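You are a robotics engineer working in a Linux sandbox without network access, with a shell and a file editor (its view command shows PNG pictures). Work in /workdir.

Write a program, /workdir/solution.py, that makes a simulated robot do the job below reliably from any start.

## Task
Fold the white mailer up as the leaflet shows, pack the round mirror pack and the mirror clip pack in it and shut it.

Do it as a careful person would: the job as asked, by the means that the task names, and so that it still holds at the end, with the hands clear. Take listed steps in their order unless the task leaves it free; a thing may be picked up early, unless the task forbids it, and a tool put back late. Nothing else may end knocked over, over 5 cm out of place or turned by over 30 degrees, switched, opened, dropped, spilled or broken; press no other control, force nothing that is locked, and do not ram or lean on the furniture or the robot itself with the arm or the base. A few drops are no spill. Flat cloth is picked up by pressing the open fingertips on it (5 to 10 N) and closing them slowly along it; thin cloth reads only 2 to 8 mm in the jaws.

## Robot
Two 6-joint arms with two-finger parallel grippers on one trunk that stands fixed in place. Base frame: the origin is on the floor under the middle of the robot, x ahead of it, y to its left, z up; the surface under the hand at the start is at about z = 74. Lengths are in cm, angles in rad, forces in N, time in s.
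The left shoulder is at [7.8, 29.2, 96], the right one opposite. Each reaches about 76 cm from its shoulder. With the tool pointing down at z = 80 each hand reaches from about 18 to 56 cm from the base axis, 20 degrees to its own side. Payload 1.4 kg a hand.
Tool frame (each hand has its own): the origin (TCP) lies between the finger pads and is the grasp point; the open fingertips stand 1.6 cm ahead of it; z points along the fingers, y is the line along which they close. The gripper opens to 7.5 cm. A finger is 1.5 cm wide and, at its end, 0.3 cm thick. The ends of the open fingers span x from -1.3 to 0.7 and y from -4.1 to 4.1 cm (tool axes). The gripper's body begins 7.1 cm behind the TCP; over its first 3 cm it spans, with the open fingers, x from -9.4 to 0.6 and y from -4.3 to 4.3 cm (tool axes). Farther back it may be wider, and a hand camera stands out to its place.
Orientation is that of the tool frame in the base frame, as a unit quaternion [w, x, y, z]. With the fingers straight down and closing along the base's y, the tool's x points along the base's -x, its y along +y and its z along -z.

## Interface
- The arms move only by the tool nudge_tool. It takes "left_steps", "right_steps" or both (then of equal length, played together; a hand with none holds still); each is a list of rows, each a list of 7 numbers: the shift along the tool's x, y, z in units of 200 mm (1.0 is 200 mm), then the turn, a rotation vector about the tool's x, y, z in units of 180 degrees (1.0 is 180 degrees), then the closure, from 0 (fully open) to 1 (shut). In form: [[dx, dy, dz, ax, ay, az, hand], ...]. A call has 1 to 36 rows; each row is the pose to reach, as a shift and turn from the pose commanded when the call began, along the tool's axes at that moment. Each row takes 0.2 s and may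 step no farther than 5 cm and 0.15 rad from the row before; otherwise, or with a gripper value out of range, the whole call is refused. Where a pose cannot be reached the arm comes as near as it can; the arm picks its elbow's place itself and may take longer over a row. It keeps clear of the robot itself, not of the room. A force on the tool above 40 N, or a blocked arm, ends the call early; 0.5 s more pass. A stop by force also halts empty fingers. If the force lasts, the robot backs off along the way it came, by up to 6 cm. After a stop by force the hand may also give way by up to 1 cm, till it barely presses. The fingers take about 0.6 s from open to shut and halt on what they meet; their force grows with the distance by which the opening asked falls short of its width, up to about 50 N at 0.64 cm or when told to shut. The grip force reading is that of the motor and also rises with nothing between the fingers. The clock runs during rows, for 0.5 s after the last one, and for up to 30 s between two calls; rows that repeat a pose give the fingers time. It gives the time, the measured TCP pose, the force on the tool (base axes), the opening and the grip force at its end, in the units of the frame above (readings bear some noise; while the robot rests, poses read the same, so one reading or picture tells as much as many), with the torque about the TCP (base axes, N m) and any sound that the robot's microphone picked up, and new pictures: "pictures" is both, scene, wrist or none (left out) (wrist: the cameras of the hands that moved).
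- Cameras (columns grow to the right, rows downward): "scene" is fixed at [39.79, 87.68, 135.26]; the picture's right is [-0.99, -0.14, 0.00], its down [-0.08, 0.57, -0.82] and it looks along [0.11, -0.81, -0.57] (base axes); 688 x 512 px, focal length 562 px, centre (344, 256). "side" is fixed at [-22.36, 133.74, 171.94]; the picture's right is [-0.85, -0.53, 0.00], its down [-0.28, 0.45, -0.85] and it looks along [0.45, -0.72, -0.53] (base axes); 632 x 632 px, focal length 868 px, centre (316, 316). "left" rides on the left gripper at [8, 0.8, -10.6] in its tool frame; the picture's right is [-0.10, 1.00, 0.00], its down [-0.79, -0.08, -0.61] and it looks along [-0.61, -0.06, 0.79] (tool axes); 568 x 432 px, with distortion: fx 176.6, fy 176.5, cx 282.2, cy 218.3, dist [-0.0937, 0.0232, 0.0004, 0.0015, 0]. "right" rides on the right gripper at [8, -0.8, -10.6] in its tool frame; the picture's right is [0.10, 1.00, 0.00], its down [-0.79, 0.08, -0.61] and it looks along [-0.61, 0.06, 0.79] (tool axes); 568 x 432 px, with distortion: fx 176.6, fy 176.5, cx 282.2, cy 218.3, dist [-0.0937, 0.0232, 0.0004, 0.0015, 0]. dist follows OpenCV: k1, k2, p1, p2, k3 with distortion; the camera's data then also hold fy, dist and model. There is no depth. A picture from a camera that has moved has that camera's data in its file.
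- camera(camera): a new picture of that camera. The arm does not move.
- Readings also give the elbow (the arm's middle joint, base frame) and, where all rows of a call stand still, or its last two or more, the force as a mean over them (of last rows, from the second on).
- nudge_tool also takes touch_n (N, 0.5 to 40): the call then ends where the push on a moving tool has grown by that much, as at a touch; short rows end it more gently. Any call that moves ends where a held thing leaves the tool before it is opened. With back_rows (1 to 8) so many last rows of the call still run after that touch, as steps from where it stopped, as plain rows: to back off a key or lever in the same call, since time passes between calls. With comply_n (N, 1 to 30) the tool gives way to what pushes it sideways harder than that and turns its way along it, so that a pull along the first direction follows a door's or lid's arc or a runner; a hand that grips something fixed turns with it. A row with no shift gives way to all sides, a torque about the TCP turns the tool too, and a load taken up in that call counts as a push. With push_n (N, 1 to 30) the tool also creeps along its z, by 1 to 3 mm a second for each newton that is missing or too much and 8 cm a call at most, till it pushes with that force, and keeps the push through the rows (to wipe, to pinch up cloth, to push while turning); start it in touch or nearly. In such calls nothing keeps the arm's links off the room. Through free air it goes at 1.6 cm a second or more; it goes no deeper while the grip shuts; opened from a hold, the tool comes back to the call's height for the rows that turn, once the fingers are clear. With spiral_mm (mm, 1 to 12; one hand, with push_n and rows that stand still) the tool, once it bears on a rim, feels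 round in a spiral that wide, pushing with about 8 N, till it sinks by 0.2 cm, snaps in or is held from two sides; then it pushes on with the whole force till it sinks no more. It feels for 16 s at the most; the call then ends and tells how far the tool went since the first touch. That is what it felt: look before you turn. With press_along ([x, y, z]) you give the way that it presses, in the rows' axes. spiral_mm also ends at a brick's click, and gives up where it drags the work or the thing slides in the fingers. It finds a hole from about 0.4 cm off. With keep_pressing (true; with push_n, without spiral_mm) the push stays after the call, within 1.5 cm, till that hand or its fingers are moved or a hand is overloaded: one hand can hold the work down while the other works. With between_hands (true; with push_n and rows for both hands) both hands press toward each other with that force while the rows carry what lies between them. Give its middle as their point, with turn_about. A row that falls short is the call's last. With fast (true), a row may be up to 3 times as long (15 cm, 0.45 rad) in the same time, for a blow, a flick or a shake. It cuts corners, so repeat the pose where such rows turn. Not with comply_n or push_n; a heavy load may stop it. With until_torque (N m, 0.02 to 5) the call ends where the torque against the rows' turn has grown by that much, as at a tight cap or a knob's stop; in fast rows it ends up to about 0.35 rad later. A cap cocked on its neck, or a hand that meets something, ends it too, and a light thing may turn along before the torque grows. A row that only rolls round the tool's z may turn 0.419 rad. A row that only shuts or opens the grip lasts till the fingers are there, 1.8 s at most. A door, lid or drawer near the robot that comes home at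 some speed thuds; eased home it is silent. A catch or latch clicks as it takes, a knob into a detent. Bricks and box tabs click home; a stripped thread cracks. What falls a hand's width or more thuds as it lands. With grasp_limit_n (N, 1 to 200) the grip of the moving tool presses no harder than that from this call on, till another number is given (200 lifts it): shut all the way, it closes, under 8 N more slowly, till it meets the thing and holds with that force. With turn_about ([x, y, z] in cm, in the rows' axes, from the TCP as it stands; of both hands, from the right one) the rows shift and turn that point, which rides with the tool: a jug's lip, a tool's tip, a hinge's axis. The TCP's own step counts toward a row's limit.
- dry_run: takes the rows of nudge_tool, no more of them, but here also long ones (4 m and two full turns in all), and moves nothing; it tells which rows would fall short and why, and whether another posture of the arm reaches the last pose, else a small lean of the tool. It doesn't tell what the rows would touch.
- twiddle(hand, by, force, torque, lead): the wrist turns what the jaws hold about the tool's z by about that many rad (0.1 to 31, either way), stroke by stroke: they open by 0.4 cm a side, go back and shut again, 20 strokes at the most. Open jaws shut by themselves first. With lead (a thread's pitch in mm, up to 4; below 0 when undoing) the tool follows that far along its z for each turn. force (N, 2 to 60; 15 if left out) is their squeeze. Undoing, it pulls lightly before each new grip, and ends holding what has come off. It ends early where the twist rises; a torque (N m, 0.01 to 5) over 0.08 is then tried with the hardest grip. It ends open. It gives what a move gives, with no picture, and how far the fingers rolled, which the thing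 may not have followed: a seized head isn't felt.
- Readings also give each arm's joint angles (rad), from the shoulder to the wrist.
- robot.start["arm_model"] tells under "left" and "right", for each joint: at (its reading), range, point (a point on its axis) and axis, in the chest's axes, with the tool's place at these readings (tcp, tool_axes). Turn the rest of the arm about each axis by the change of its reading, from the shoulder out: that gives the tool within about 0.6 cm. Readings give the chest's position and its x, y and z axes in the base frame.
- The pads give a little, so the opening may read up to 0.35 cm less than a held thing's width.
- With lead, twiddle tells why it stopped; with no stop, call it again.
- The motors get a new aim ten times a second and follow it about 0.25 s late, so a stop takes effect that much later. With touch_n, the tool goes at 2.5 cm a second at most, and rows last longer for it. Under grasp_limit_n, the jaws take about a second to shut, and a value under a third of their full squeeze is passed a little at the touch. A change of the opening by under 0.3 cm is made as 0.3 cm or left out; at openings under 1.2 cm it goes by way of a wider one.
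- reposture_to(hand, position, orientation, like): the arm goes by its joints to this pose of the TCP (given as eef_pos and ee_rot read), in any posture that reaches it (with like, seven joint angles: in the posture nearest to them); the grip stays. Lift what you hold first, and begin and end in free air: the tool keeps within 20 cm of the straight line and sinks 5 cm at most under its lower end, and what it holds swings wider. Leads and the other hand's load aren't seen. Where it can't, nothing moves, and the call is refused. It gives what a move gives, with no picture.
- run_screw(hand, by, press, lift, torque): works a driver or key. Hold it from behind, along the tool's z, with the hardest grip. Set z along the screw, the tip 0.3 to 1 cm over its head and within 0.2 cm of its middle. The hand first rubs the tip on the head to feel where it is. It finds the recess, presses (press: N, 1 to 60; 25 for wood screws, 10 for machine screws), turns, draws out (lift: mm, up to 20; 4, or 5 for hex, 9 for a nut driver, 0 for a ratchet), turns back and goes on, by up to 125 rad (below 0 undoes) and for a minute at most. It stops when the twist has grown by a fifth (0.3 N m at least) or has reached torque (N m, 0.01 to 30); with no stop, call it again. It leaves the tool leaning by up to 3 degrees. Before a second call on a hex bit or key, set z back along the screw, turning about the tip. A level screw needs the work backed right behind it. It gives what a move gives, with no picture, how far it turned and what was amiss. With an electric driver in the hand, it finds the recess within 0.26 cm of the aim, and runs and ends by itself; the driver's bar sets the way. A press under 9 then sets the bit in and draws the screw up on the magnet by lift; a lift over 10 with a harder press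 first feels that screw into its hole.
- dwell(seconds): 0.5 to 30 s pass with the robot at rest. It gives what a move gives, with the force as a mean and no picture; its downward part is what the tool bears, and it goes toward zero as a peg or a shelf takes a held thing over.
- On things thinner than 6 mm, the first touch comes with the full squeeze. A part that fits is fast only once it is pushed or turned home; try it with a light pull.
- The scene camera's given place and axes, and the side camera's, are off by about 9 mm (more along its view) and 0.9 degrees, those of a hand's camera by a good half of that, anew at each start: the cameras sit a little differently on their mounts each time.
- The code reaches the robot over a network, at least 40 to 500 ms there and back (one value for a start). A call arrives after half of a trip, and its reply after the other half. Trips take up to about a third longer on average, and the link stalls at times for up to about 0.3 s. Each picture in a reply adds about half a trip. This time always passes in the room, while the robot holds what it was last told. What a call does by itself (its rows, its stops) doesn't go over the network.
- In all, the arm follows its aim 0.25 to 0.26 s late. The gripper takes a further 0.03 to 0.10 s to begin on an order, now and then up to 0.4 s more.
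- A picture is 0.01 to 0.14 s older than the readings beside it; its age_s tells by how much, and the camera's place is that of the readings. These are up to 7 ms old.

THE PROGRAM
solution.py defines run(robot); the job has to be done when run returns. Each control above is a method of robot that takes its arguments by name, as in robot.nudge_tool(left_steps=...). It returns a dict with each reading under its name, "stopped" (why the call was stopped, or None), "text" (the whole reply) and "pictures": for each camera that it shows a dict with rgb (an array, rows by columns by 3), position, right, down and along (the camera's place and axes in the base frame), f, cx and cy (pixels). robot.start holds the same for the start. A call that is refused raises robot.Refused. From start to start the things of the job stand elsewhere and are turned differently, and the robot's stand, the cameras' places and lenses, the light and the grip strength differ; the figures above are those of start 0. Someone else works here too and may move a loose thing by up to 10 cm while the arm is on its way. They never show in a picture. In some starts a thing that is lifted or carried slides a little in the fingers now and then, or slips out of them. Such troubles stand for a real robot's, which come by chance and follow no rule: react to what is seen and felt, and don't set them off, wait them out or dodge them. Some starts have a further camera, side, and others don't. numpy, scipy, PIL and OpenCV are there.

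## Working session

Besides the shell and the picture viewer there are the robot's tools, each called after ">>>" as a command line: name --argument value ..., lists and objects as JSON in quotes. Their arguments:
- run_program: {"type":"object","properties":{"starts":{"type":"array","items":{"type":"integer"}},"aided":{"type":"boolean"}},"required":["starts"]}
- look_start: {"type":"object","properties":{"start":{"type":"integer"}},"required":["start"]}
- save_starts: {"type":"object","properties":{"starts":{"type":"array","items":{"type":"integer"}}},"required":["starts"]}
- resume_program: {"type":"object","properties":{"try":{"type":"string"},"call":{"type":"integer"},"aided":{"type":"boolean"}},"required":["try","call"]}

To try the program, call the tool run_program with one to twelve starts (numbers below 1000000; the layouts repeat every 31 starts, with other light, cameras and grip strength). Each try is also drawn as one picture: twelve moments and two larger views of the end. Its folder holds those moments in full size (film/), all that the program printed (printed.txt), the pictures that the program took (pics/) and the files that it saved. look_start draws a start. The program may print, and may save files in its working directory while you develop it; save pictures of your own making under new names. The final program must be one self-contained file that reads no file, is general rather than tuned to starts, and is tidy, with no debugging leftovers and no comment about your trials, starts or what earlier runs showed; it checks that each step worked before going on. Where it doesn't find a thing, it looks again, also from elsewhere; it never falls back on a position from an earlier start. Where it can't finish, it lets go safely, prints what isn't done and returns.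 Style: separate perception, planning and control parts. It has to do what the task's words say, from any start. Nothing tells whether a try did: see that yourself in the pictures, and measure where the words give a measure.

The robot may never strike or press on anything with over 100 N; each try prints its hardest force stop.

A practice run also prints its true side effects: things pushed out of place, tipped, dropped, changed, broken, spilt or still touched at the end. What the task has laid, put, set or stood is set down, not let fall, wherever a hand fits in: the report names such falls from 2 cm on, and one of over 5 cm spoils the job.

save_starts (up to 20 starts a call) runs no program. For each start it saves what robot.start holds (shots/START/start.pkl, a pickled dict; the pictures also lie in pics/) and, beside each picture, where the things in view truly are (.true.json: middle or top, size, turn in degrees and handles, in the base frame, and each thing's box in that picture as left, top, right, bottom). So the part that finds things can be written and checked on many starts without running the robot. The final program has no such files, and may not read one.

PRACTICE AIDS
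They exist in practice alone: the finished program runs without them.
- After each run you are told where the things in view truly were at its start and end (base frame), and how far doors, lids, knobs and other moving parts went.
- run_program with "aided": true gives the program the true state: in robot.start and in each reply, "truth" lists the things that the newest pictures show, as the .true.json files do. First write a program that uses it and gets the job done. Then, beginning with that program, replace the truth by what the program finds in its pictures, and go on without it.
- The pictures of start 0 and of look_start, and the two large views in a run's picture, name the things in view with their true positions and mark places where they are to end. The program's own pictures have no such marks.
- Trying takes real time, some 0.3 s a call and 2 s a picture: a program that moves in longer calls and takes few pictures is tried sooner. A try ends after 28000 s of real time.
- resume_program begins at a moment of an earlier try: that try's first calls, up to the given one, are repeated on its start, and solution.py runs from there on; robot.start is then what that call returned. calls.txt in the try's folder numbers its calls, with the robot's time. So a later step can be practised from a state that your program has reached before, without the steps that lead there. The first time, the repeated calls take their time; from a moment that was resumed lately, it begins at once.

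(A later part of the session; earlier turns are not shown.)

```bash
cd /workdir && sed -n 215,425p ops.py; cat solution.py; cat fk.py; grep -n "def ori" -A12 dev.py
```

```text
    R=aim(-1,-84,42); p=touch('right','bw',{'bw':90},(9.5,y),R); b.go(right=[W(p=[-4,-20,8],R=aim(-1,-50,50),g=1),W(p=p+[2,-14,3],R=R),W(p=p+[2,0,0]),W(p=p+[.1,0,0],v=1)])
def swing(b,e1=20):
    e0=91-b.ang.get('l',0)
    def wp(e,f=1):
        u=np.interp(e,[30,95],[1,0]); R=aim(1,-83+20*u,22+30*u); p,F=lidpt('left',e,0,(23.5,5.3-2*u),R,'l'); Fv=f*F['l'][:3,2]*np.interp(e,[20,e0-15,e0],[1.3,.6,0]); return W(p=p+.08*Fv,R=R,g=1,F=Fv,v=1.2)
    x=wp(e0+6); b.go(left=[{**x,'p':x['p']+[-1,7,1],'v':3},x]); frontstop(b)
    b.go(left=[wp(e) for e in np.linspace(e0-5,52,5)]); b.state('left'); tframe(b,('side','left','right'))
    b.go(right=[W(d=[-1.5,0,0]),W(d=[-1,-14,5],R=aim(-1,-30,60))])
    b.go(left=[wp(e) for e in np.linspace(44,e1,4)]); b.state('left'); tframe(b,('side','left','right')); b.call('dwell',seconds=10)
    b.go(left=[wp(e,0) for e in (32,44,56,66)]+[W(d=[0,3,4])])
def frontstop(b,y=3.5):
    R=aim(-1,-42,45); p=touch('right','fw',{'fw':90},(-9.8,y),R); b.go(right=[W(p=p+[-2,-2,6],R=R,g=1),W(p=p+[-1.5,0,0]),W(p=p,v=1)])
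def tuckpath(b,y=0,r=4.2,dbg=True):
    e0=89-b.ang['l']; t0=b.ang.get('tf',0); go=lambda *w,**k: b.go(left=list(w),**k)
    def wp(e,tf,f=1,off=0):
        R=Ry(-np.interp(tf-e,[-45,0,80],[0,8,32]))@ori(-90,-90,18); p,Fr=lidpt('left',e,tf,(26.32+r,y),R); c=[ap(Fr['l'],[13.37,0,.15]),ap(Fr['l'],[26.32,0,.15])]
        J=np.array([[-(p-x)[2],(p-x)[0]] for x in c])/100; M=f*.003*np.array([np.clip(.6*(e0-e)+4,0,32),.42*tf+7*(tf>5)])
        fx,fz=np.linalg.solve(J.T@J+np.eye(2)*1e-4,J.T@-M); F=np.array([-fx,0,-fz])
        if e<12: F=f*(1.2+tf/60)*Fr['tf'][:3,2]
        return W(p=p+.08*F-off*Fr['tf'][:3,2],R=R,g=1,F=F,v=.8)
    go({**wp(e0+12,t0,0),'v':3})
    for seg in ([(e,t0+4) for e in np.linspace(e0,5,6)],((4,20),(5,40)),((6,58),(9,74)),((17,84),(25,92),(33,98)),((33,106),(33,115)),((27,113),(20,107))):
        w=[wp(*x) for x in seg]; go(*w)
        if dbg: b.log(seg[-1],w[-1]['F']); b.state('left'); tframe(b,('side','left','right'))
def backstop(b,F=15):
    R=Ry(14)@ori(90,90,20); G=gripper('right',1); P=np.vstack([G['f+'],G['f-']]); Q=ap(at([0,0,0],R),P); x=6.8+.15-Q[Q[:,2]<7.2,0].min()
    b.go(right=[W(p=[x+2.5,0,3],R=R,g=1),W(p=[x,0,1.2],v=1),W(p=[x,0,0],v=.4),W(F=-F*Z,v=1)]); b.log('x',x); b.state('right')
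def tuckpath(b,y=0,r=4.9,dbg=True):
    e0=89-b.ang['l']; t0=b.ang.get('tf',0); go=lambda *w,**k: b.go(left=list(w),**k); add=np.zeros(3)
    def wp(e,tf,f=1,off=0):
        R=Ry(-np.interp(tf-e,[-45,0,70],[0,15,45]))@ori(-90,-90,22); p,Fr=lidpt('left',e,tf,(26.32+r,y),R); c=[ap(Fr['l'],[13.37,0,.15]),ap(Fr['l'],[26.32,0,.15])]
        J=np.array([[-(p-x)[2],(p-x)[0]] for x in c])/100; M=f*np.array([.007*max(e0-e,0),np.interp(tf,[0,15,120],[.04,.14,.42])])
        fx,fz=np.linalg.solve(J.T@J+np.eye(2)*1e-5,J.T@M); F=np.array([fx,0,fz])
        if e<12 or tf<30: F=M[1]/(r-.5)*100*Fr['tf'][:3,2]
        return W(p=p+.08*F-off*Fr['tf'][:3,2],R=R,g=1,F=F+add,v=.8)
    go({**wp(e0+12,t0,0),'v':3})
    for seg in ([(e,t0+1) for e in np.linspace(e0,4,6)],((3,15),(3,30)),((4,45),(5,58)),((7,68),(10,76)),((17,85),(25,93),(33,99)),((33,108),(33,118)),((27,114),(20,108))):
        w=[wp(*x) for x in seg]; go(*w); b.log(seg[-1],w[-1]['F']); b.state('left'); tframe(b,('side','left','right'))
        add+=np.clip(1.5*(w[-1]['p']-b.tip('left'))*[1,1,0],-1.5,1.5)
    b.state('right')
def tow(b,X,y,yaw):
    R=ori(-90,-90,10); p=np.array([-6.5,1.,4.]); go=lambda *w,**k: b.go(left=list(w),**k); B0=b.B
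    go(W(p=p+8*Z,R=R,g=.45),W(p=p,v=1.5)); go(W(g=1),hold=6,grasp_limit_n=20); b.state('left')
    b.B=T(Rz(yaw),[X,y,74]); go(W(p=p+.1*Z,R=R,v=1)); b.state('left'); go(W(g=.45),hold=2); go(W(d=8*Z))
def poke(back,el): return Rz(180*back)@aim(1,0,el)
def swing(b,e1=3):
    e0=89-b.ang['l']
    def wp(e,f=1):
        R=Rz(15)@poke(1,np.interp(e,[0,110],[72,16])); p,F=lidpt('left',e,0,(23,0),R,'l'); Fv=f*F['l'][:3,2]*np.interp(e,[0,e0-15,e0],[3.5,1.3,0]); return W(p=p+.08*Fv,R=R,g=1,F=Fv,v=1.2)
    x=wp(e0+10); R=poke(0,38); p=touch('right','fw',{'fw':90},(-10.5,0),R,0)
    b.go(left=[W(p=[-6,1,22],R=Rz(-90)@Ry(-10)@Rx(-20)@DOWN),W(p=[0,0,29],R=Rz(15)@poke(1,48)),W(p=[16,0,29],R=Rz(15)@poke(1,30)),{**x,'p':x['p']+[4,0,3],'v':3},x])
    b.go(right=[W(p=p+[-5,0,4],R=R,g=0),W(p=p+[-1.5,0,0]),W(p=p,v=1)])
    b.go(left=[wp(e) for e in np.linspace(e0,55,6)]); b.state('left'); tframe(b,('side','left','right'))
    b.go(right=W(d=[-9,0,3]))
    b.go(left=[wp(e) for e in np.linspace(46,e1,5)]); b.state('left'); tframe(b,('side','left','right')); b.call('dwell',seconds=10)
    b.go(left=[wp(e,0) for e in (15,28,41,54)]+[W(p=[12,0,13],R=poke(1,45))])
def backstop(b):
    R=poke(1,36); p=touch('left','bw',{'bw':90},(11,0),R,0); b.go(left=[W(p=p+[3,0,1],R=R,g=0),W(p=p,v=1)]); b.state('left'); return p
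def tuckpath(b,pb,y=0,r=4.9,dbg=True):
    e0=89-b.ang['l']; t0=b.ang.get('tf',0); add=np.zeros(3)
    def wp(e,tf,f=1,off=0):
        R=Ry(-np.interp(tf-e,[-45,0,70],[0,15,45]))@Rz(-90)@Ry(-8)@DOWN; p,Fr=lidpt('right',e,tf,(26.32+r,y),R); c=[ap(Fr['l'],[13.37,0,.15]),ap(Fr['l'],[26.32,0,.15])]
        J=np.array([[-(p-x)[2],(p-x)[0]] for x in c])/100; M=f*np.array([.007*max(e0-e,0),np.interp(tf,[0,15,120],[.04,.14,.42])])
        fx,fz=np.linalg.solve(J.T@J+np.eye(2)*1e-5,J.T@M); F=np.array([fx,0,fz])
        if e<12 or tf<30: F=M[1]/(r-.5)*100*Fr['tf'][:3,2]
        return W(p=p+.05*F-off*Fr['tf'][:3,2],R=R,g=1,F=F+add,v=.8)
    b.go(right=[W(p=[-16,0,18],R=poke(0,70),g=1),{**wp(e0+12,t0,0),'v':3}])
    for seg in ([(e,t0+1) for e in np.linspace(e0,4,6)],((3,15),(3,30)),((4,45),(5,58)),((7,68),(10,76)),((17,85),(25,93),(33,99)),((33,108),(33,118)),((27,114),(20,108))):
        w=[wp(*x) for x in seg]; b.go(right=w,left=[W(p=pb-.03*Fx,F=-Fx) for Fx in [np.array([max(x['F'][0]-.5,0),0,0]) for x in w]]); b.log(seg[-1],w[-1]['F']); b.state('right'); b.state('left'); tframe(b,('side','left','right'))
        add+=np.clip(1.5*(w[-1]['p']-b.tip('right')+b.tip('left')-pb)*[1,0,0],-1.5,1.5)
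def tuckpath(b,pb,y=0,r=5.2,dbg=True):
    e0=89-b.ang['l']; t0=b.ang.get('tf',0); add=np.zeros(3)
    def wp(e,tf,f=1):
        R=Ry(-np.interp(tf-e,[-45,0,70],[0,15,48]))@Rz(-90)@Ry(-8)@DOWN; p,Fr=lidpt('right',e,tf,(26.32+r,y),R); c=[ap(Fr['l'],[13.37,0,.15]),ap(Fr['l'],[26.32,0,.15])]
        J=np.array([[-(p-x)[2],(p-x)[0]] for x in c])/100; M=f*np.array([.007*max(e0-e,0),np.interp(tf,[0,15,120],[.04,.2,.45])])
        fx,fz=np.linalg.solve(J.T@J+np.eye(2)*1e-5,J.T@M); F=np.array([fx,0,fz])
        if tf<35: F=M[1]/(r-.5)*100*Fr['tf'][:3,2]
        F=F+add; return W(p=p+.05*F,R=R,g=1,F=F,v=.8)
    b.go(right=[W(p=[-16,0,18],R=poke(0,70),g=1),{**wp(e0+12,t0,0),'v':3}]); b.go(right=[wp(e,t0+1) for e in np.linspace(e0,4,6)])
    for e,tf in ((3,15),(3,30),(5,42),(8,55),(12,68),(18,82),(25,93),(33,100),(33,110),(33,118),(27,114),(20,108)):
        for k in range(3):
            x=wp(e,tf); Fx=np.array([max(x['F'][0]-.5,0),0,0]); b.go(right=x,left=W(p=pb-.03*Fx,F=-Fx))
            err=(x['p']-b.tip('right')+(b.tip('left')-pb+.03*Fx)*[1,0,0])*[1,0,1]; add+=np.clip(2*err,-1.2,1.2)
            if np.linalg.norm(err)<.35: break
        tframe(b,('side','right'),quiet=True); b.log(e,tf,k,x['F'],err,b.tip('left')-pb,'->',round(91-b.ang['l']),round(b.ang['tf']))
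def tuckpath(b,pb,y=0,r=5.2,dbg=True):
    e0=89-b.ang['l']; t0=b.ang.get('tf',0); add=0
    def wp(e,tf,f=1):
        R=Ry(-np.interp(tf-e,[-45,0,70],[0,10,50]))@Rz(-90)@Ry(-8)@DOWN; p,Fr=lidpt('right',e,tf,(26.32+np.interp(tf,[0,60],[r,r-.4]),y),R); N=Fr['tf'][:3,2]
        F=Ry(-np.interp(tf,[10,40,70,110],[0,12,12,3]))@N*f*(np.interp(tf,[0,3,15,120],[1,1,4.5,9.5])+add); return W(p=p+.05*F,R=R,g=1,F=F,v=.8),N
    b.go(right=[W(p=[-16,0,18],R=poke(0,70),g=1),{**wp(e0+12,t0,0)[0],'v':3}]); b.go(right=[wp(e,t0+1)[0] for e in np.linspace(e0,3,6)])
    for e,tf in ((1,15),(1,32),(2,45),(3.5,58),(6,70),(9,79),(15,86),(24,95),(33,103),(33,111),(33,118),(27,114),(20,108)):
        for k in range(3):
            x,N=wp(e,tf); Fx=np.array([max(x['F'][0]-.5,0),0,0]); b.go(right=x,left=W(p=pb-.03*Fx,F=-Fx))
            err=(x['p']-b.tip('right')+(b.tip('left')-pb+.03*Fx)*[1,0,0])*[1,0,1]; add=np.clip(add+np.clip(3*err@N,-1.2,1.2),-3,5)
            if abs(err@N)<.25: break
        tframe(b,('side','right'),quiet=True); b.log(e,tf,k,x['F'],err,b.tip('left')-pb,'->',round(89-b.ang['l']),round(b.ang['tf']))
        if abs(err@N)>1.5 or np.linalg.norm(err)>2.5: break
def statics(e,tf,p,Ml,Mt):
    Fr=frames({'bw':91,'l':89-e,'tf':tf}); c=[ap(Fr['l'],[13.37,0,.15]),ap(Fr['l'],[26.32,0,.15])]
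    J=np.array([[-(p-x)[2],(p-x)[0]] for x in c])/100; fx,fz=np.linalg.solve(J.T@J+np.eye(2)*1e-6,J.T@[Ml,Mt]); return np.array([fx,0,fz])
def squeeze(b,w,pb,**k):
    Fs=[np.array([max(x['F'][0]-.5,0),0,0]) for x in w]; b.go(right=w,left=[W(p=pb-.05*F,F=-F) for F in Fs],**k)
    tframe(b,('side','right'),quiet=True); b.log(w[-1]['F'],w[-1]['p']-b.tip('right',w[-1].get('pt',TIP)),b.tip('left')-pb,'->',round(89-b.ang['l']),round(b.ang['tf']))
def tuckedge(b,pb,top=140,h=1.8):
    e0=89-b.ang['l']; t0=b.ang.get('tf',0)
    def wp(e,tf,f=1):
        R=Ry(-np.interp(tf-e,[-35,0,30,60,100],[-27,-22,2,15,40]))@Rz(-90)@Ry(-np.interp(tf-e,[-35,30],[32,15]))@DOWN; Fr=frames({'bw':91,'l':89-e,'tf':tf}); p=ap(Fr['tf'],[32.5,0,0]); Mt=np.interp(tf,[0,3,15,120],[.04,.04,.2,.42])
        F=Fr['tf'][:3,2] if tf<5 else Mt/.058*Ry(-25)@Fr['tf'][:3,2] if e<3 else statics(e,tf,p,.005*(e0-e),Mt)
        return W(pt=[-.3,np.sign(R[0,1])*(.3+.264*h),1.6-h],p=p+.08*f*F,R=R,g=1,F=f*F,v=1)
    b.go(right=[W(p=[-16,0,20],R=poke(0,80),g=1),{**wp(e0+12,t0,0),'v':3}]); squeeze(b,[wp(e,t0+1) for e in np.linspace(e0,3,6)],pb)
    for seg in (((1,15),(1,30)),((8,45),),((17,62),),((28,80),),((40,98),),((46,114),),((46,128),(46,top))): b.log(seg[-1]); squeeze(b,[wp(*x) for x in seg],pb)
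    b.call('dwell',seconds=20); b.snap('side','t')
    squeeze(b,[wp(46,120,.5),wp(44,100,.15),wp(42,80,0),wp(42,60,0)],pb); b.go(right=W(d=[-3,0,1]))
def tuckclamp(e,tf,ps=18,y=6,r=3.8,out=0):
    F=frames({'bw':91,'l':89-e,'tf':tf})['tf']; p=np.radians(ps); R=F[:3,:3]@tool([-np.sin(p),-np.cos(p),0],[0,0,-1])
    return dict(p=ap(F,[26.32+r,y,.15])-out*R[:,2],R=R)
def tuckturn(b,top=92):
    e0=89-b.ang['l']; go=lambda *w,**k: b.go(left=list(w),**k)
    x=tuckclamp(e0,0,out=7); go(W(p=x['p']+[-7,0,0],R=aim(1,-60,35),g=.2),W(**x),W(**tuckclamp(e0,0),v=1.2)); b.state('left')
    go(W(g=.75,v=1)); go(W(g=1),hold=6,grasp_limit_n=40); b.state('left'); tframe(b,('side','left','right'))
    def wp(e,tf,f=1):
        Mt=f*np.interp(tf,[0,15,120],[.04,.18,.42]); F=-Mt/.13*frames({'bw':91,'l':89-e})['l'][:3,2]*(1-.0*tf); x=tuckclamp(e,tf)
        p=x['p']; c=ap(frames({'bw':91,'l':89-e})['l'],[26.32,0,.15]); M=np.array([0,-Mt,0])-np.cross(p-c,F)/100
        return W(**x,F=F,M=M*[0,1,0],v=1.3)
    for seg in (((99,20),(99,45)),((103,70),(109,top))):
        go(*[wp(*x) for x in seg]); b.state('left'); tframe(b,('side','left','right'))
    b.call('dwell',seconds=20)
    go(wp(106,75,.4),wp(104,56,0)); go(W(g=.5),hold=2); go(W(**tuckclamp(104,56,out=7)))
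def tow(b,X,y,yaw):
    R=ori(-90,-90,10); p=np.array([-6.5,1.,4.]); go=lambda *w,**k: b.go(left=list(w),**k); B0=b.B
    go(W(p=p+8*Z,R=R,g=.45),W(p=p,v=1.5)); go(W(g=1),hold=6,grasp_limit_n=20); b.state('left')
    b.B=T(Rz(yaw),[X,y,74]); go(W(p=p+.1*Z,R=R,v=1)); b.state('left'); go(W(g=.45),hold=2); go(W(d=8*Z))
def floorhold(b,s): hold(b,sides(s)[0],(-3.5,4*s),so(-s,90,72,25),F=16,z=9)
def swing(b,e1=38):
    e0=89-b.ang['l']
    def wp(e,f=1):
        R=Rz(15)@poke(1,np.interp(e,[0,110],[72,16])); p,F=lidpt('left',e,0,(23,0),R,'l'); Fv=f*F['l'][:3,2]*np.interp(e,[0,e0-15,e0],[3.5,1.3,0]); return W(p=p+.08*Fv,R=R,g=1,F=Fv,v=1.2)
    x=wp(e0+10); R=poke(0,38); p=touch('right','fw',{'fw':90},(-10.5,0),R,0)
    b.go(left=[W(p=[-6,1,22],R=Rz(-90)@Ry(-10)@Rx(-20)@DOWN),W(p=[-3,0,30],R=Rz(15)@poke(1,48)),W(p=[16,0,29],R=Rz(15)@poke(1,30)),{**x,'p':x['p']+[4,0,3],'v':3},x])
    b.go(right=[W(p=p+[-5,0,4],R=R,g=0),W(p=p+[-1.5,0,0]),W(p=p,v=1)])
    b.go(left=[wp(e) for e in np.linspace(e0,e1,7)]); b.state('left'); tframe(b,('side','left','right'))
    b.go(left=[wp(e,0) for e in (46,54,62,70)]+[W(p=[12,0,14],R=poke(1,45))],right=[W(),W(),W(),W(),W(d=[-6,0,3])])
def backstop(b):
    R=poke(1,36); p=touch('left','bw',{'bw':90},(12,0),R,0); b.go(left=[W(p=p+[3,0,1],R=R,g=0),W(p=p,v=1)]); b.state('left'); return p
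def steer(b,pb,r=4.3):
    e0=89-b.ang['l']; t0=b.ang['tf']; add=np.zeros(3)
    def wp(e,tf,f=1,off=0):
        R=Ry(-np.interp(tf-e,[0,80],[8,50]))@Rz(-90)@Ry(-8)@DOWN; p,Fr=lidpt('right',e,tf,(26.32+r,0),R)
        F=f*statics(e,tf,p,.0067*max(e0+12-e,0),.0067*max(tf-t0+8,0)); return W(p=p+.08*F-off*Fr['tf'][:3,2],R=R,g=1,F=F+add,v=.8)
    b.go(right=[W(p=[-16,0,20],R=poke(0,70),g=1),{**wp(e0,t0,0,3),'v':3},wp(e0,t0,0,.5)])
    for seg in (((e0-8,t0+2),(42,t0+6),(35,70)),((34,85),),((34,100),),((34,113),),((27,114),(21,110))):
        w=[wp(*x) for x in seg]; squeeze(b,w,pb); add+=np.clip(1.5*(w[-1]['p']-b.tip('right')+(b.tip('left')-pb)*[1,0,0])*[1,0,1],-1.2,1.2)
        if seg[0][1]==113: b.snap('right','r1'); b.snap('side','s1')
    b.snap('right','r2'); b.go(right=[W(d=[-1,0,0.3],F=[3,0,0],v=.6),W(d=[-2,0,1],v=1)],left=[W(F=[-3,0,0]),W()]); tframe(b,('side','right')); b.snap('side','s2')
def shut(b):
    R=Ry(-8)@Rz(-90)@Ry(-8)@DOWN; e0=89-b.ang['l']; P=[lidpt('right',e,90,(24,0),R,'l')[0] for e in np.linspace(e0,0,4)]
    b.go(right=[W(p=P[0]+[-5,0,3],R=R),W(p=P[0]+[0,0,2])]+[W(p=p,F=[0,0,-2*i],v=.6) for i,p in enumerate(P)]+[W(F=[0,0,-14],v=1)]); b.state('right'); tframe(b,('side','right'))
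    b.call('dwell',seconds=25); b.go(right=[W(v=1),W(d=[0,0,6])],left=[W(),W(d=[5,0,5])]); tframe(b,('side','right')); b.call('dwell',seconds=25); tframe(b,('side','right'))
def steer(b,pb,r=3.6):
    e0=89-b.ang['l']; t0=b.ang['tf']; add=np.zeros(3)
    def wp(e,tf,f=1,off=0):
        R=Ry(-np.interp(tf-e,[0,80],[8,50]))@Rz(-90)@Ry(-8)@DOWN; p,Fr=lidpt('right',e,tf,(26.32+r,0),R)
        F=f*statics(e,tf,p,.0067*max(e0+12-e,0),.0055*max(tf-t0+8,0)); return W(p=p+.06*F-off*Fr['tf'][:3,2],R=R,g=1,F=F+add,v=.8)
    b.go(right=[W(p=[-16,0,22],R=poke(0,70),g=1),{**wp(e0,t0,0,3),'v':3},wp(e0,t0,0,.5)])
    for i,x in enumerate(((e0-8,t0+2),(54,t0+6),(44,t0+12),(36,66),(35,78),(34,90),(34,100),(34,110),(27,110),(21,106))):
        w=[wp(*x)]; squeeze(b,w,pb); tp=ap(inv(frames({'bw':91,'l':b.ang['l'],'tf':b.ang['tf']})['tf']),b.tip('right')); b.log('   ',x,'r',tp-[26.32,0,0],b.load('right')[:3],b.load('left')[:3]); b.snap('right','r%d'%i)
    b.go(right=[W(d=[-1,0,0.3],F=[3,0,0],v=.6),W(d=[-2,0,1],v=1)],left=[W(F=[-3,0,0]),W()]); tframe(b,('side','right')); b.snap('side','s2')
def swing(b,e1=12):
    e0=89-b.ang['l']
    def wp(e,f=1):
        R=Rz(15)@poke(1,np.interp(e,[0,110],[72,16])); p,F=lidpt('left',e,0,(23,0),R,'l'); Fv=f*F['l'][:3,2]*np.interp(e,[0,e0-15,e0],[3.5,1.3,0]); return W(p=p+.08*Fv,R=R,g=1,F=Fv,v=1.2)
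    x=wp(e0+10); R=poke(0,38); p=touch('right','fw',{'fw':90},(-9.8,0),R,0)
    b.go(left=[W(p=[-6,1,22],R=Rz(-90)@Ry(-10)@Rx(-20)@DOWN),W(p=[-3,0,30],R=Rz(15)@poke(1,48)),W(p=[16,0,29],R=Rz(15)@poke(1,30)),{**x,'p':x['p']+[4,0,3],'v':3},x])
    b.go(right=[W(p=p+[-5,0,4],R=R,g=0),W(p=p+[-1.5,0,0]),W(p=p,v=1)])
    b.go(left=[wp(e) for e in np.linspace(e0,60,6)]); b.state('left'); tframe(b,('side','left','right'))
    b.go(right=W(d=[-10,0,3]))
    b.go(left=[wp(e) for e in np.linspace(50,e1,5)]); b.state('left'); tframe(b,('side','left','right')); b.call('dwell',seconds=5)
    b.go(left=[wp(e,0) for e in (24,36,48,60)]+[W(p=[12,0,13],R=poke(1,45))])
def corner(e,tf,r=4.,s=4.,lean=15,w=None,el=None):
    Fr=frames({'bw':91,'l':89-e,'tf':tf}); pA=ap(Fr['tf'],[26.32+r,0,0]); pB=ap(Fr['l'],[26.32-s,0,0]); d=pB-pA
    el0=90-np.degrees(np.arctan2(d[2],d[0])); R=Ry(-(90-min(el0,np.interp(e,[36,60],[90,70])) if el is None else 90-el))@Rz(-90)@Ry(-lean)@DOWN; sg=np.sign(R[0,1]); w=min(np.linalg.norm(d),7.5) if w is None else w
    FA=Fr['tf'][:3,2]*max(tf-50,0)*.1; FB=Fr['l'][:3,2]*np.interp(e,[0,35,55],[4,1.5,0]); F=(FA*.6+FB) if el is None else FB
    return W(pt=[.45,(-sg if el is None else sg)*w/2,1.6],p=(pA if el is None else pB)+.06*F,R=R,g=1-w/7.5,F=F,v=.8)
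def tuckin(b,pb):
    e0=89-b.ang['l']; t0=b.ang['tf']; x=corner(e0,t0)
    b.go(right=[W(p=[-16,0,20],R=poke(0,70),g=0),{**x,'p':x['p']+3*Z,'v':3},{**x,'p':x['p']+.5*Z}],grasp_limit_n=40)
    for i,x in enumerate(((42,60),(36,72),(35,86),(35,100),(35,112),(28,112),(21,108))):
        squeeze(b,[corner(*x)],pb); Fr=frames({'bw':91,'l':b.ang['l'],'tf':b.ang['tf']}); w=b.last['right_opening']/2; sg=np.sign(corner(*x)['R'][0,1])
        b.log('   ',x,'A',ap(inv(Fr['tf']),b.tip('right',[.45,-sg*w,1.6]))-[26.32,0,0],'B',ap(inv(Fr['l']),b.tip('right',[.45,sg*w,1.6]))-[26.32,0,0],2*w,b.load('right')[:3]); b.snap('right','r%d'%i)
    squeeze(b,[corner(20,100,w=7.5,el=55),corner(10,90,w=7.5,el=58)],pb); x=corner(0,90,w=7.5,el=60); squeeze(b,[x,{**x,'F':-14*Z}],pb); b.snap('right','r7')
    b.call('dwell',seconds=25); b.go(right=[W(v=1),W(d=[0,0,6])],left=[W(),W(d=[5,0,5])]); tframe(b,('side','right')); b.call('dwell',seconds=25); tframe(b,('side','right'))
def swing(b,e1=47):
    e0=89-b.ang['l']
    def wp(e,f=1):
        R=Rz(15)@poke(1,np.interp(e,[0,110],[72,16])); p,F=lidpt('left',e,0,(23,0),R,'l'); Fv=f*F['l'][:3,2]*np.interp(e,[0,e0-15,e0],[3.5,1.3,0]); return W(p=p+.08*Fv,R=R,g=1,F=Fv,v=1.2)
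    x=wp(e0+10); R=poke(0,38); p=touch('right','fw',{'fw':90},(-9.8,0),R,0)
    b.go(left=[W(p=[-6,1,22],R=Rz(-90)@Ry(-10)@Rx(-20)@DOWN),W(p=[-3,0,30],R=Rz(15)@poke(1,48)),W(p=[16,0,29],R=Rz(15)@poke(1,30)),{**x,'p':x['p']+[4,0,3],'v':3},x])
    b.go(right=[W(p=p+[-5,0,4],R=R,g=0),W(p=p+[-1.5,0,0]),W(p=p,v=1)])
    b.go(left=[wp(e) for e in np.linspace(e0,60,6)]); b.go(right=W(d=[-10,0,3]))
    b.go(left=[wp(e) for e in np.linspace(55,e1,2)]); b.state('left'); tframe(b,('side','left','right')); b.call('dwell',seconds=3)
    b.go(left=[wp(e,0) for e in (58,70,80)]+[W(p=[12,0,13],R=poke(1,45))])
def tuckin(b,pb):
    e0=89-b.ang['l']; t0=b.ang['tf']; x=corner(e0,t0,lean=22); add=np.zeros(3)
    b.go(right=[W(p=[-16,0,22],R=poke(0,70),g=0),{**x,'p':x['p']+3*Z,'v':3},{**x,'p':x['p']+.5*Z}],grasp_limit_n=40)
    for i,x in enumerate(((54,58),(44,62),(37,72),(36,86),(36,100),(36,112),(36,114),(28,114),(21,110))):
        c=corner(*x,lean=22); c['F']=c['F']+add; c['p']=c['p']+.1*add; squeeze(b,[c],pb); Fr=frames({'bw':91,'l':b.ang['l'],'tf':b.ang['tf']}); w=b.last['right_opening']/2; sg=np.sign(c['R'][0,1])
        add+=np.clip(1.5*(c['p']-b.tip('right',c['pt'])+(b.tip('left')-pb)*[1,0,0])*[1,0,1],-1.2,1.2)
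        b.log('   ',x,'A',ap(inv(Fr['tf']),b.tip('right',[.45,-sg*w,1.6]))-[26.32,0,0],'B',ap(inv(Fr['l']),b.tip('right',[.45,sg*w,1.6]))-[26.32,0,0],2*w,b.load('right')[:3]); b.snap('right','r%d'%i)
    squeeze(b,[corner(20,100,w=7.5,el=55),corner(10,90,w=7.5,el=58)],pb); x=corner(0,90,w=7.5,el=60); squeeze(b,[x,{**x,'F':-14*Z}],pb); b.snap('right','r9')
    b.call('dwell',seconds=25); b.go(right=[W(v=1),W(d=[0,0,6])],left=[W(),W(d=[5,0,5])]); tframe(b,('side','right')); b.call('dwell',seconds=25); tframe(b,('side','right'))
import sys; sys.path.insert(0,'/workdir')
from ops import *
ALL=('side','left','right')
@guard
def run(robot):
    b=Bot2(robot,'/workdir/runs/068_start1/m21.pkl'); b.dry=False; A(**TRAY,l=16,tf=54,llw=96,rlw=98,ok=['l','tf','fw','bw']); b.B=tframe(b,ALL); pb=ap(inv(b.B)@b.mem['goal']['left'],TIP)
    tuckin(b,pb)
import sys,ctl,json,geo,traceback,numpy as np
import solution
_go=ctl.Bot2.go; seen={}; hit={}; mar={}
LIM=float(sys.argv[1]) if len(sys.argv)>1 else 1.
def go(s,*a,**k):
    q0={h:s.mem.get('fq',{}).get(h,s.kin[h].q0) for h in ctl.H}; r=_go(s,*a,**k); d=geo.apart(s); st=traceback.extract_stack()
    ln='%d/%d'%([f.lineno for f in st if f.name=='run' and 'solution' in f.filename][-1],st[-2].lineno)
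    if d[0]<4: seen[ln]=min(seen.get(ln,(9,)),d)
    for h,P in s.pts.items():
        q=q0[h]; K=s.kin[h]
        for M,g,F,_ in P[::-2][::-1]:
            q=K.ik(M,q)[0]; m=np.degrees(np.minimum(q-K.rng[:,0],K.rng[:,1]-q))
            if m.min()<8: mar[ln+h[0]]=(round(m.min()),int(m.argmin()))
            for n,v in geo.clash(K,h,M,g,q,s.B,ctl.FAKE,LIM).items():
                if n[:2] in('f+','f-') and n[3:] in ctl.FAKE.get('ok',''.split()): continue
                o=hit.setdefault(ln+h[0],{}); o[n]=min(o.get(n,9),v)
    return r
ctl.Bot2.go=go
ctl.fake(solution.run,{}); print('apart',{k:(float(v[0]),*v[1:]) for k,v in seen.items()},'margin',mar)
for k,o in hit.items(): print(k,' '.join(f'{n}={v:.1f}' for n,v in sorted(o.items(),key=lambda x:x[1])[:6]))
143:def ori(yaw=0,az=0,tilt=0):
144-    """tool turned by yaw about the vertical, then the fingers swung by tilt toward the azimuth az"""
145-    return Rz(az)@Ry(-tilt)@Rz(-az)@Rz(yaw)@DOWN
```

```bash
cd /workdir; sed -n 1,142p dev.py | grep -n "class Bot" -A62; ls runs | tail -45 | tr '\n' ' '
```

```text
47:class Bot:
48-    def __init__(s,robot,state=None):
49-        s.r=robot; s.last=robot.start; s.f=open('log.txt','w'); s.n=0; s.hist=[]; s.dry=False
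50-        if state is None:
51-            s.kin={h:Kin(robot.start['arm_model'][h],np.array(robot.start['chest position'])) for h in H}
52-            s.cmd={h:s.meas(h) for h in H}; s.grip={h:0. for h in H}; s.mem={}
53-        else:
54-            s.kin,s.cmd,s.grip,s.mem,s.n=pickle.load(open(state,'rb'))
55-    def log(s,*a): print(*a,file=s.f,flush=True)
56-    def mark(s,name):
57-        pickle.dump((s.kin,s.cmd,s.grip,s.mem,s.n),open(f'{name}.pkl','wb')); s.log('MARK',name,'call',s.n)
58-    def meas(s,h): return T(Rq(s.last[h+'_ee_rot']),s.last[h+'_eef_pos'])
59-    def q(s,h): return np.array(s.last[h+'_joint angles'])[[0,1,3,4,5,6]]
60-    def force(s,h): return np.array(s.last.get(h+'_mean force',s.last[h+'_wrist_force']))
61-    def call(s,name,**k):
62-        r=getattr(s.r,name)(**k); s.n+=1
63-        if 'left_eef_pos' in r:
64-            s.last=r
65-        if r['stopped']: s.log('  STOP',s.n,r['stopped'][:150])
66-        for l in r['text'].split('\n'):
67-            if 'sound' in l or 'heard' in l or 'short' in l or 'click' in l: s.log('  TEXT',s.n,l[:200])
68-        return r
69-    def go(s,left=None,right=None,step=2.5,turn=.12,hold=0,**kw):
70-        """each hand: a list of poses or (pose, grip)"""
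71-        way={}
72-        for h,w in zip(H,(left,right)):
73-            if w is None: continue
74-            if not isinstance(w,list): w=[w]
75-            g=s.grip[h]; o=[(s.cmd[h],g)]
76-            for x in w:
77-                if isinstance(x,tuple): g=x[1]; x=x[0]
78-                o.append((o[-1][0] if x is None else x,g))
79-            way[h]=o
80-        n=max(len(w) for w in way.values())
81-        for w in way.values(): w+= [w[-1]]*(n-len(w))
82-        rows={h:[] for h in way}
83-        for i in range(1,n):
84-            m=1
85-            for w in way.values():
86-                A,B=w[i-1][0],w[i][0]
87-                m=max(m,np.linalg.norm(A[:3,3]-B[:3,3])/step,np.linalg.norm(log(A[:3,:3].T@B[:3,:3]))/turn)
88-            m=int(np.ceil(m-1e-6))
89-            for h,w in way.items():
90-                for j in range(1,m+1): rows[h].append((lerp(w[i-1][0],w[i][0],j/m),w[i-1][1]+(w[i][1]-w[i-1][1])*j/m))
91-        for h in rows:
92-            q=s.q(h)
93-            for M,g in rows[h]:
94-                q,e=s.kin[h].ik(M,q)
95-                if e>.1: s.log('UNREACHABLE',h,ap(M,TIP),q,e); raise RuntimeError('unreachable')
96-        for h in rows: rows[h]+=[rows[h][-1]]*hold
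97-        N=len(next(iter(rows.values()))); pics=kw.pop('pictures',None)
98-        for a in range(0,N,36):
99-            k=dict(kw)
100-            for h in rows:
101-                I=inv(s.cmd[h]); k[h+'_steps']=[[*map(float,(I@M)[:3,3]/20),*map(float,log((I@M)[:3,:3])/np.pi),float(np.clip(g,0,1))] for M,g in rows[h][a:a+36]]
102-            if s.dry:
103-                d=s.call('dry_run',**{x:k[x] for x in k if x.endswith('_steps')})
104-                if 'fall short' in d['text']: raise RuntimeError('short')
105-            if pics and a+36>=N: k['pictures']=pics
106-            r=s.call('nudge_tool',**k)
107-            if r['stopped'] and 'stopped in row' in r['stopped']:
108-                i=int(r['stopped'].split('stopped in row')[1].split()[0].strip(':,'))-1+a
109-                for h in rows:
026_start1 027_start1 028_start1 029_start1 030_start1 031_start1 032_start1 033_start1 033_start7 034_start1 035_start1 036_start1 037_start1 038_start1 039_start1 040_start1 041_start1 042_start1 043_start1 044_start1 045_start1 046_start1 047_start1 048_start1 049_start1 050_start1 051_start1 052_start1 053_start1 054_start1 055_start1 056_start1 057_start1 058_start1 059_start1 060_start1 061_start1 062_start1 063_start1 064_start1 065_start1 066_start1 067_start1 068_start1 069_start1 
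```

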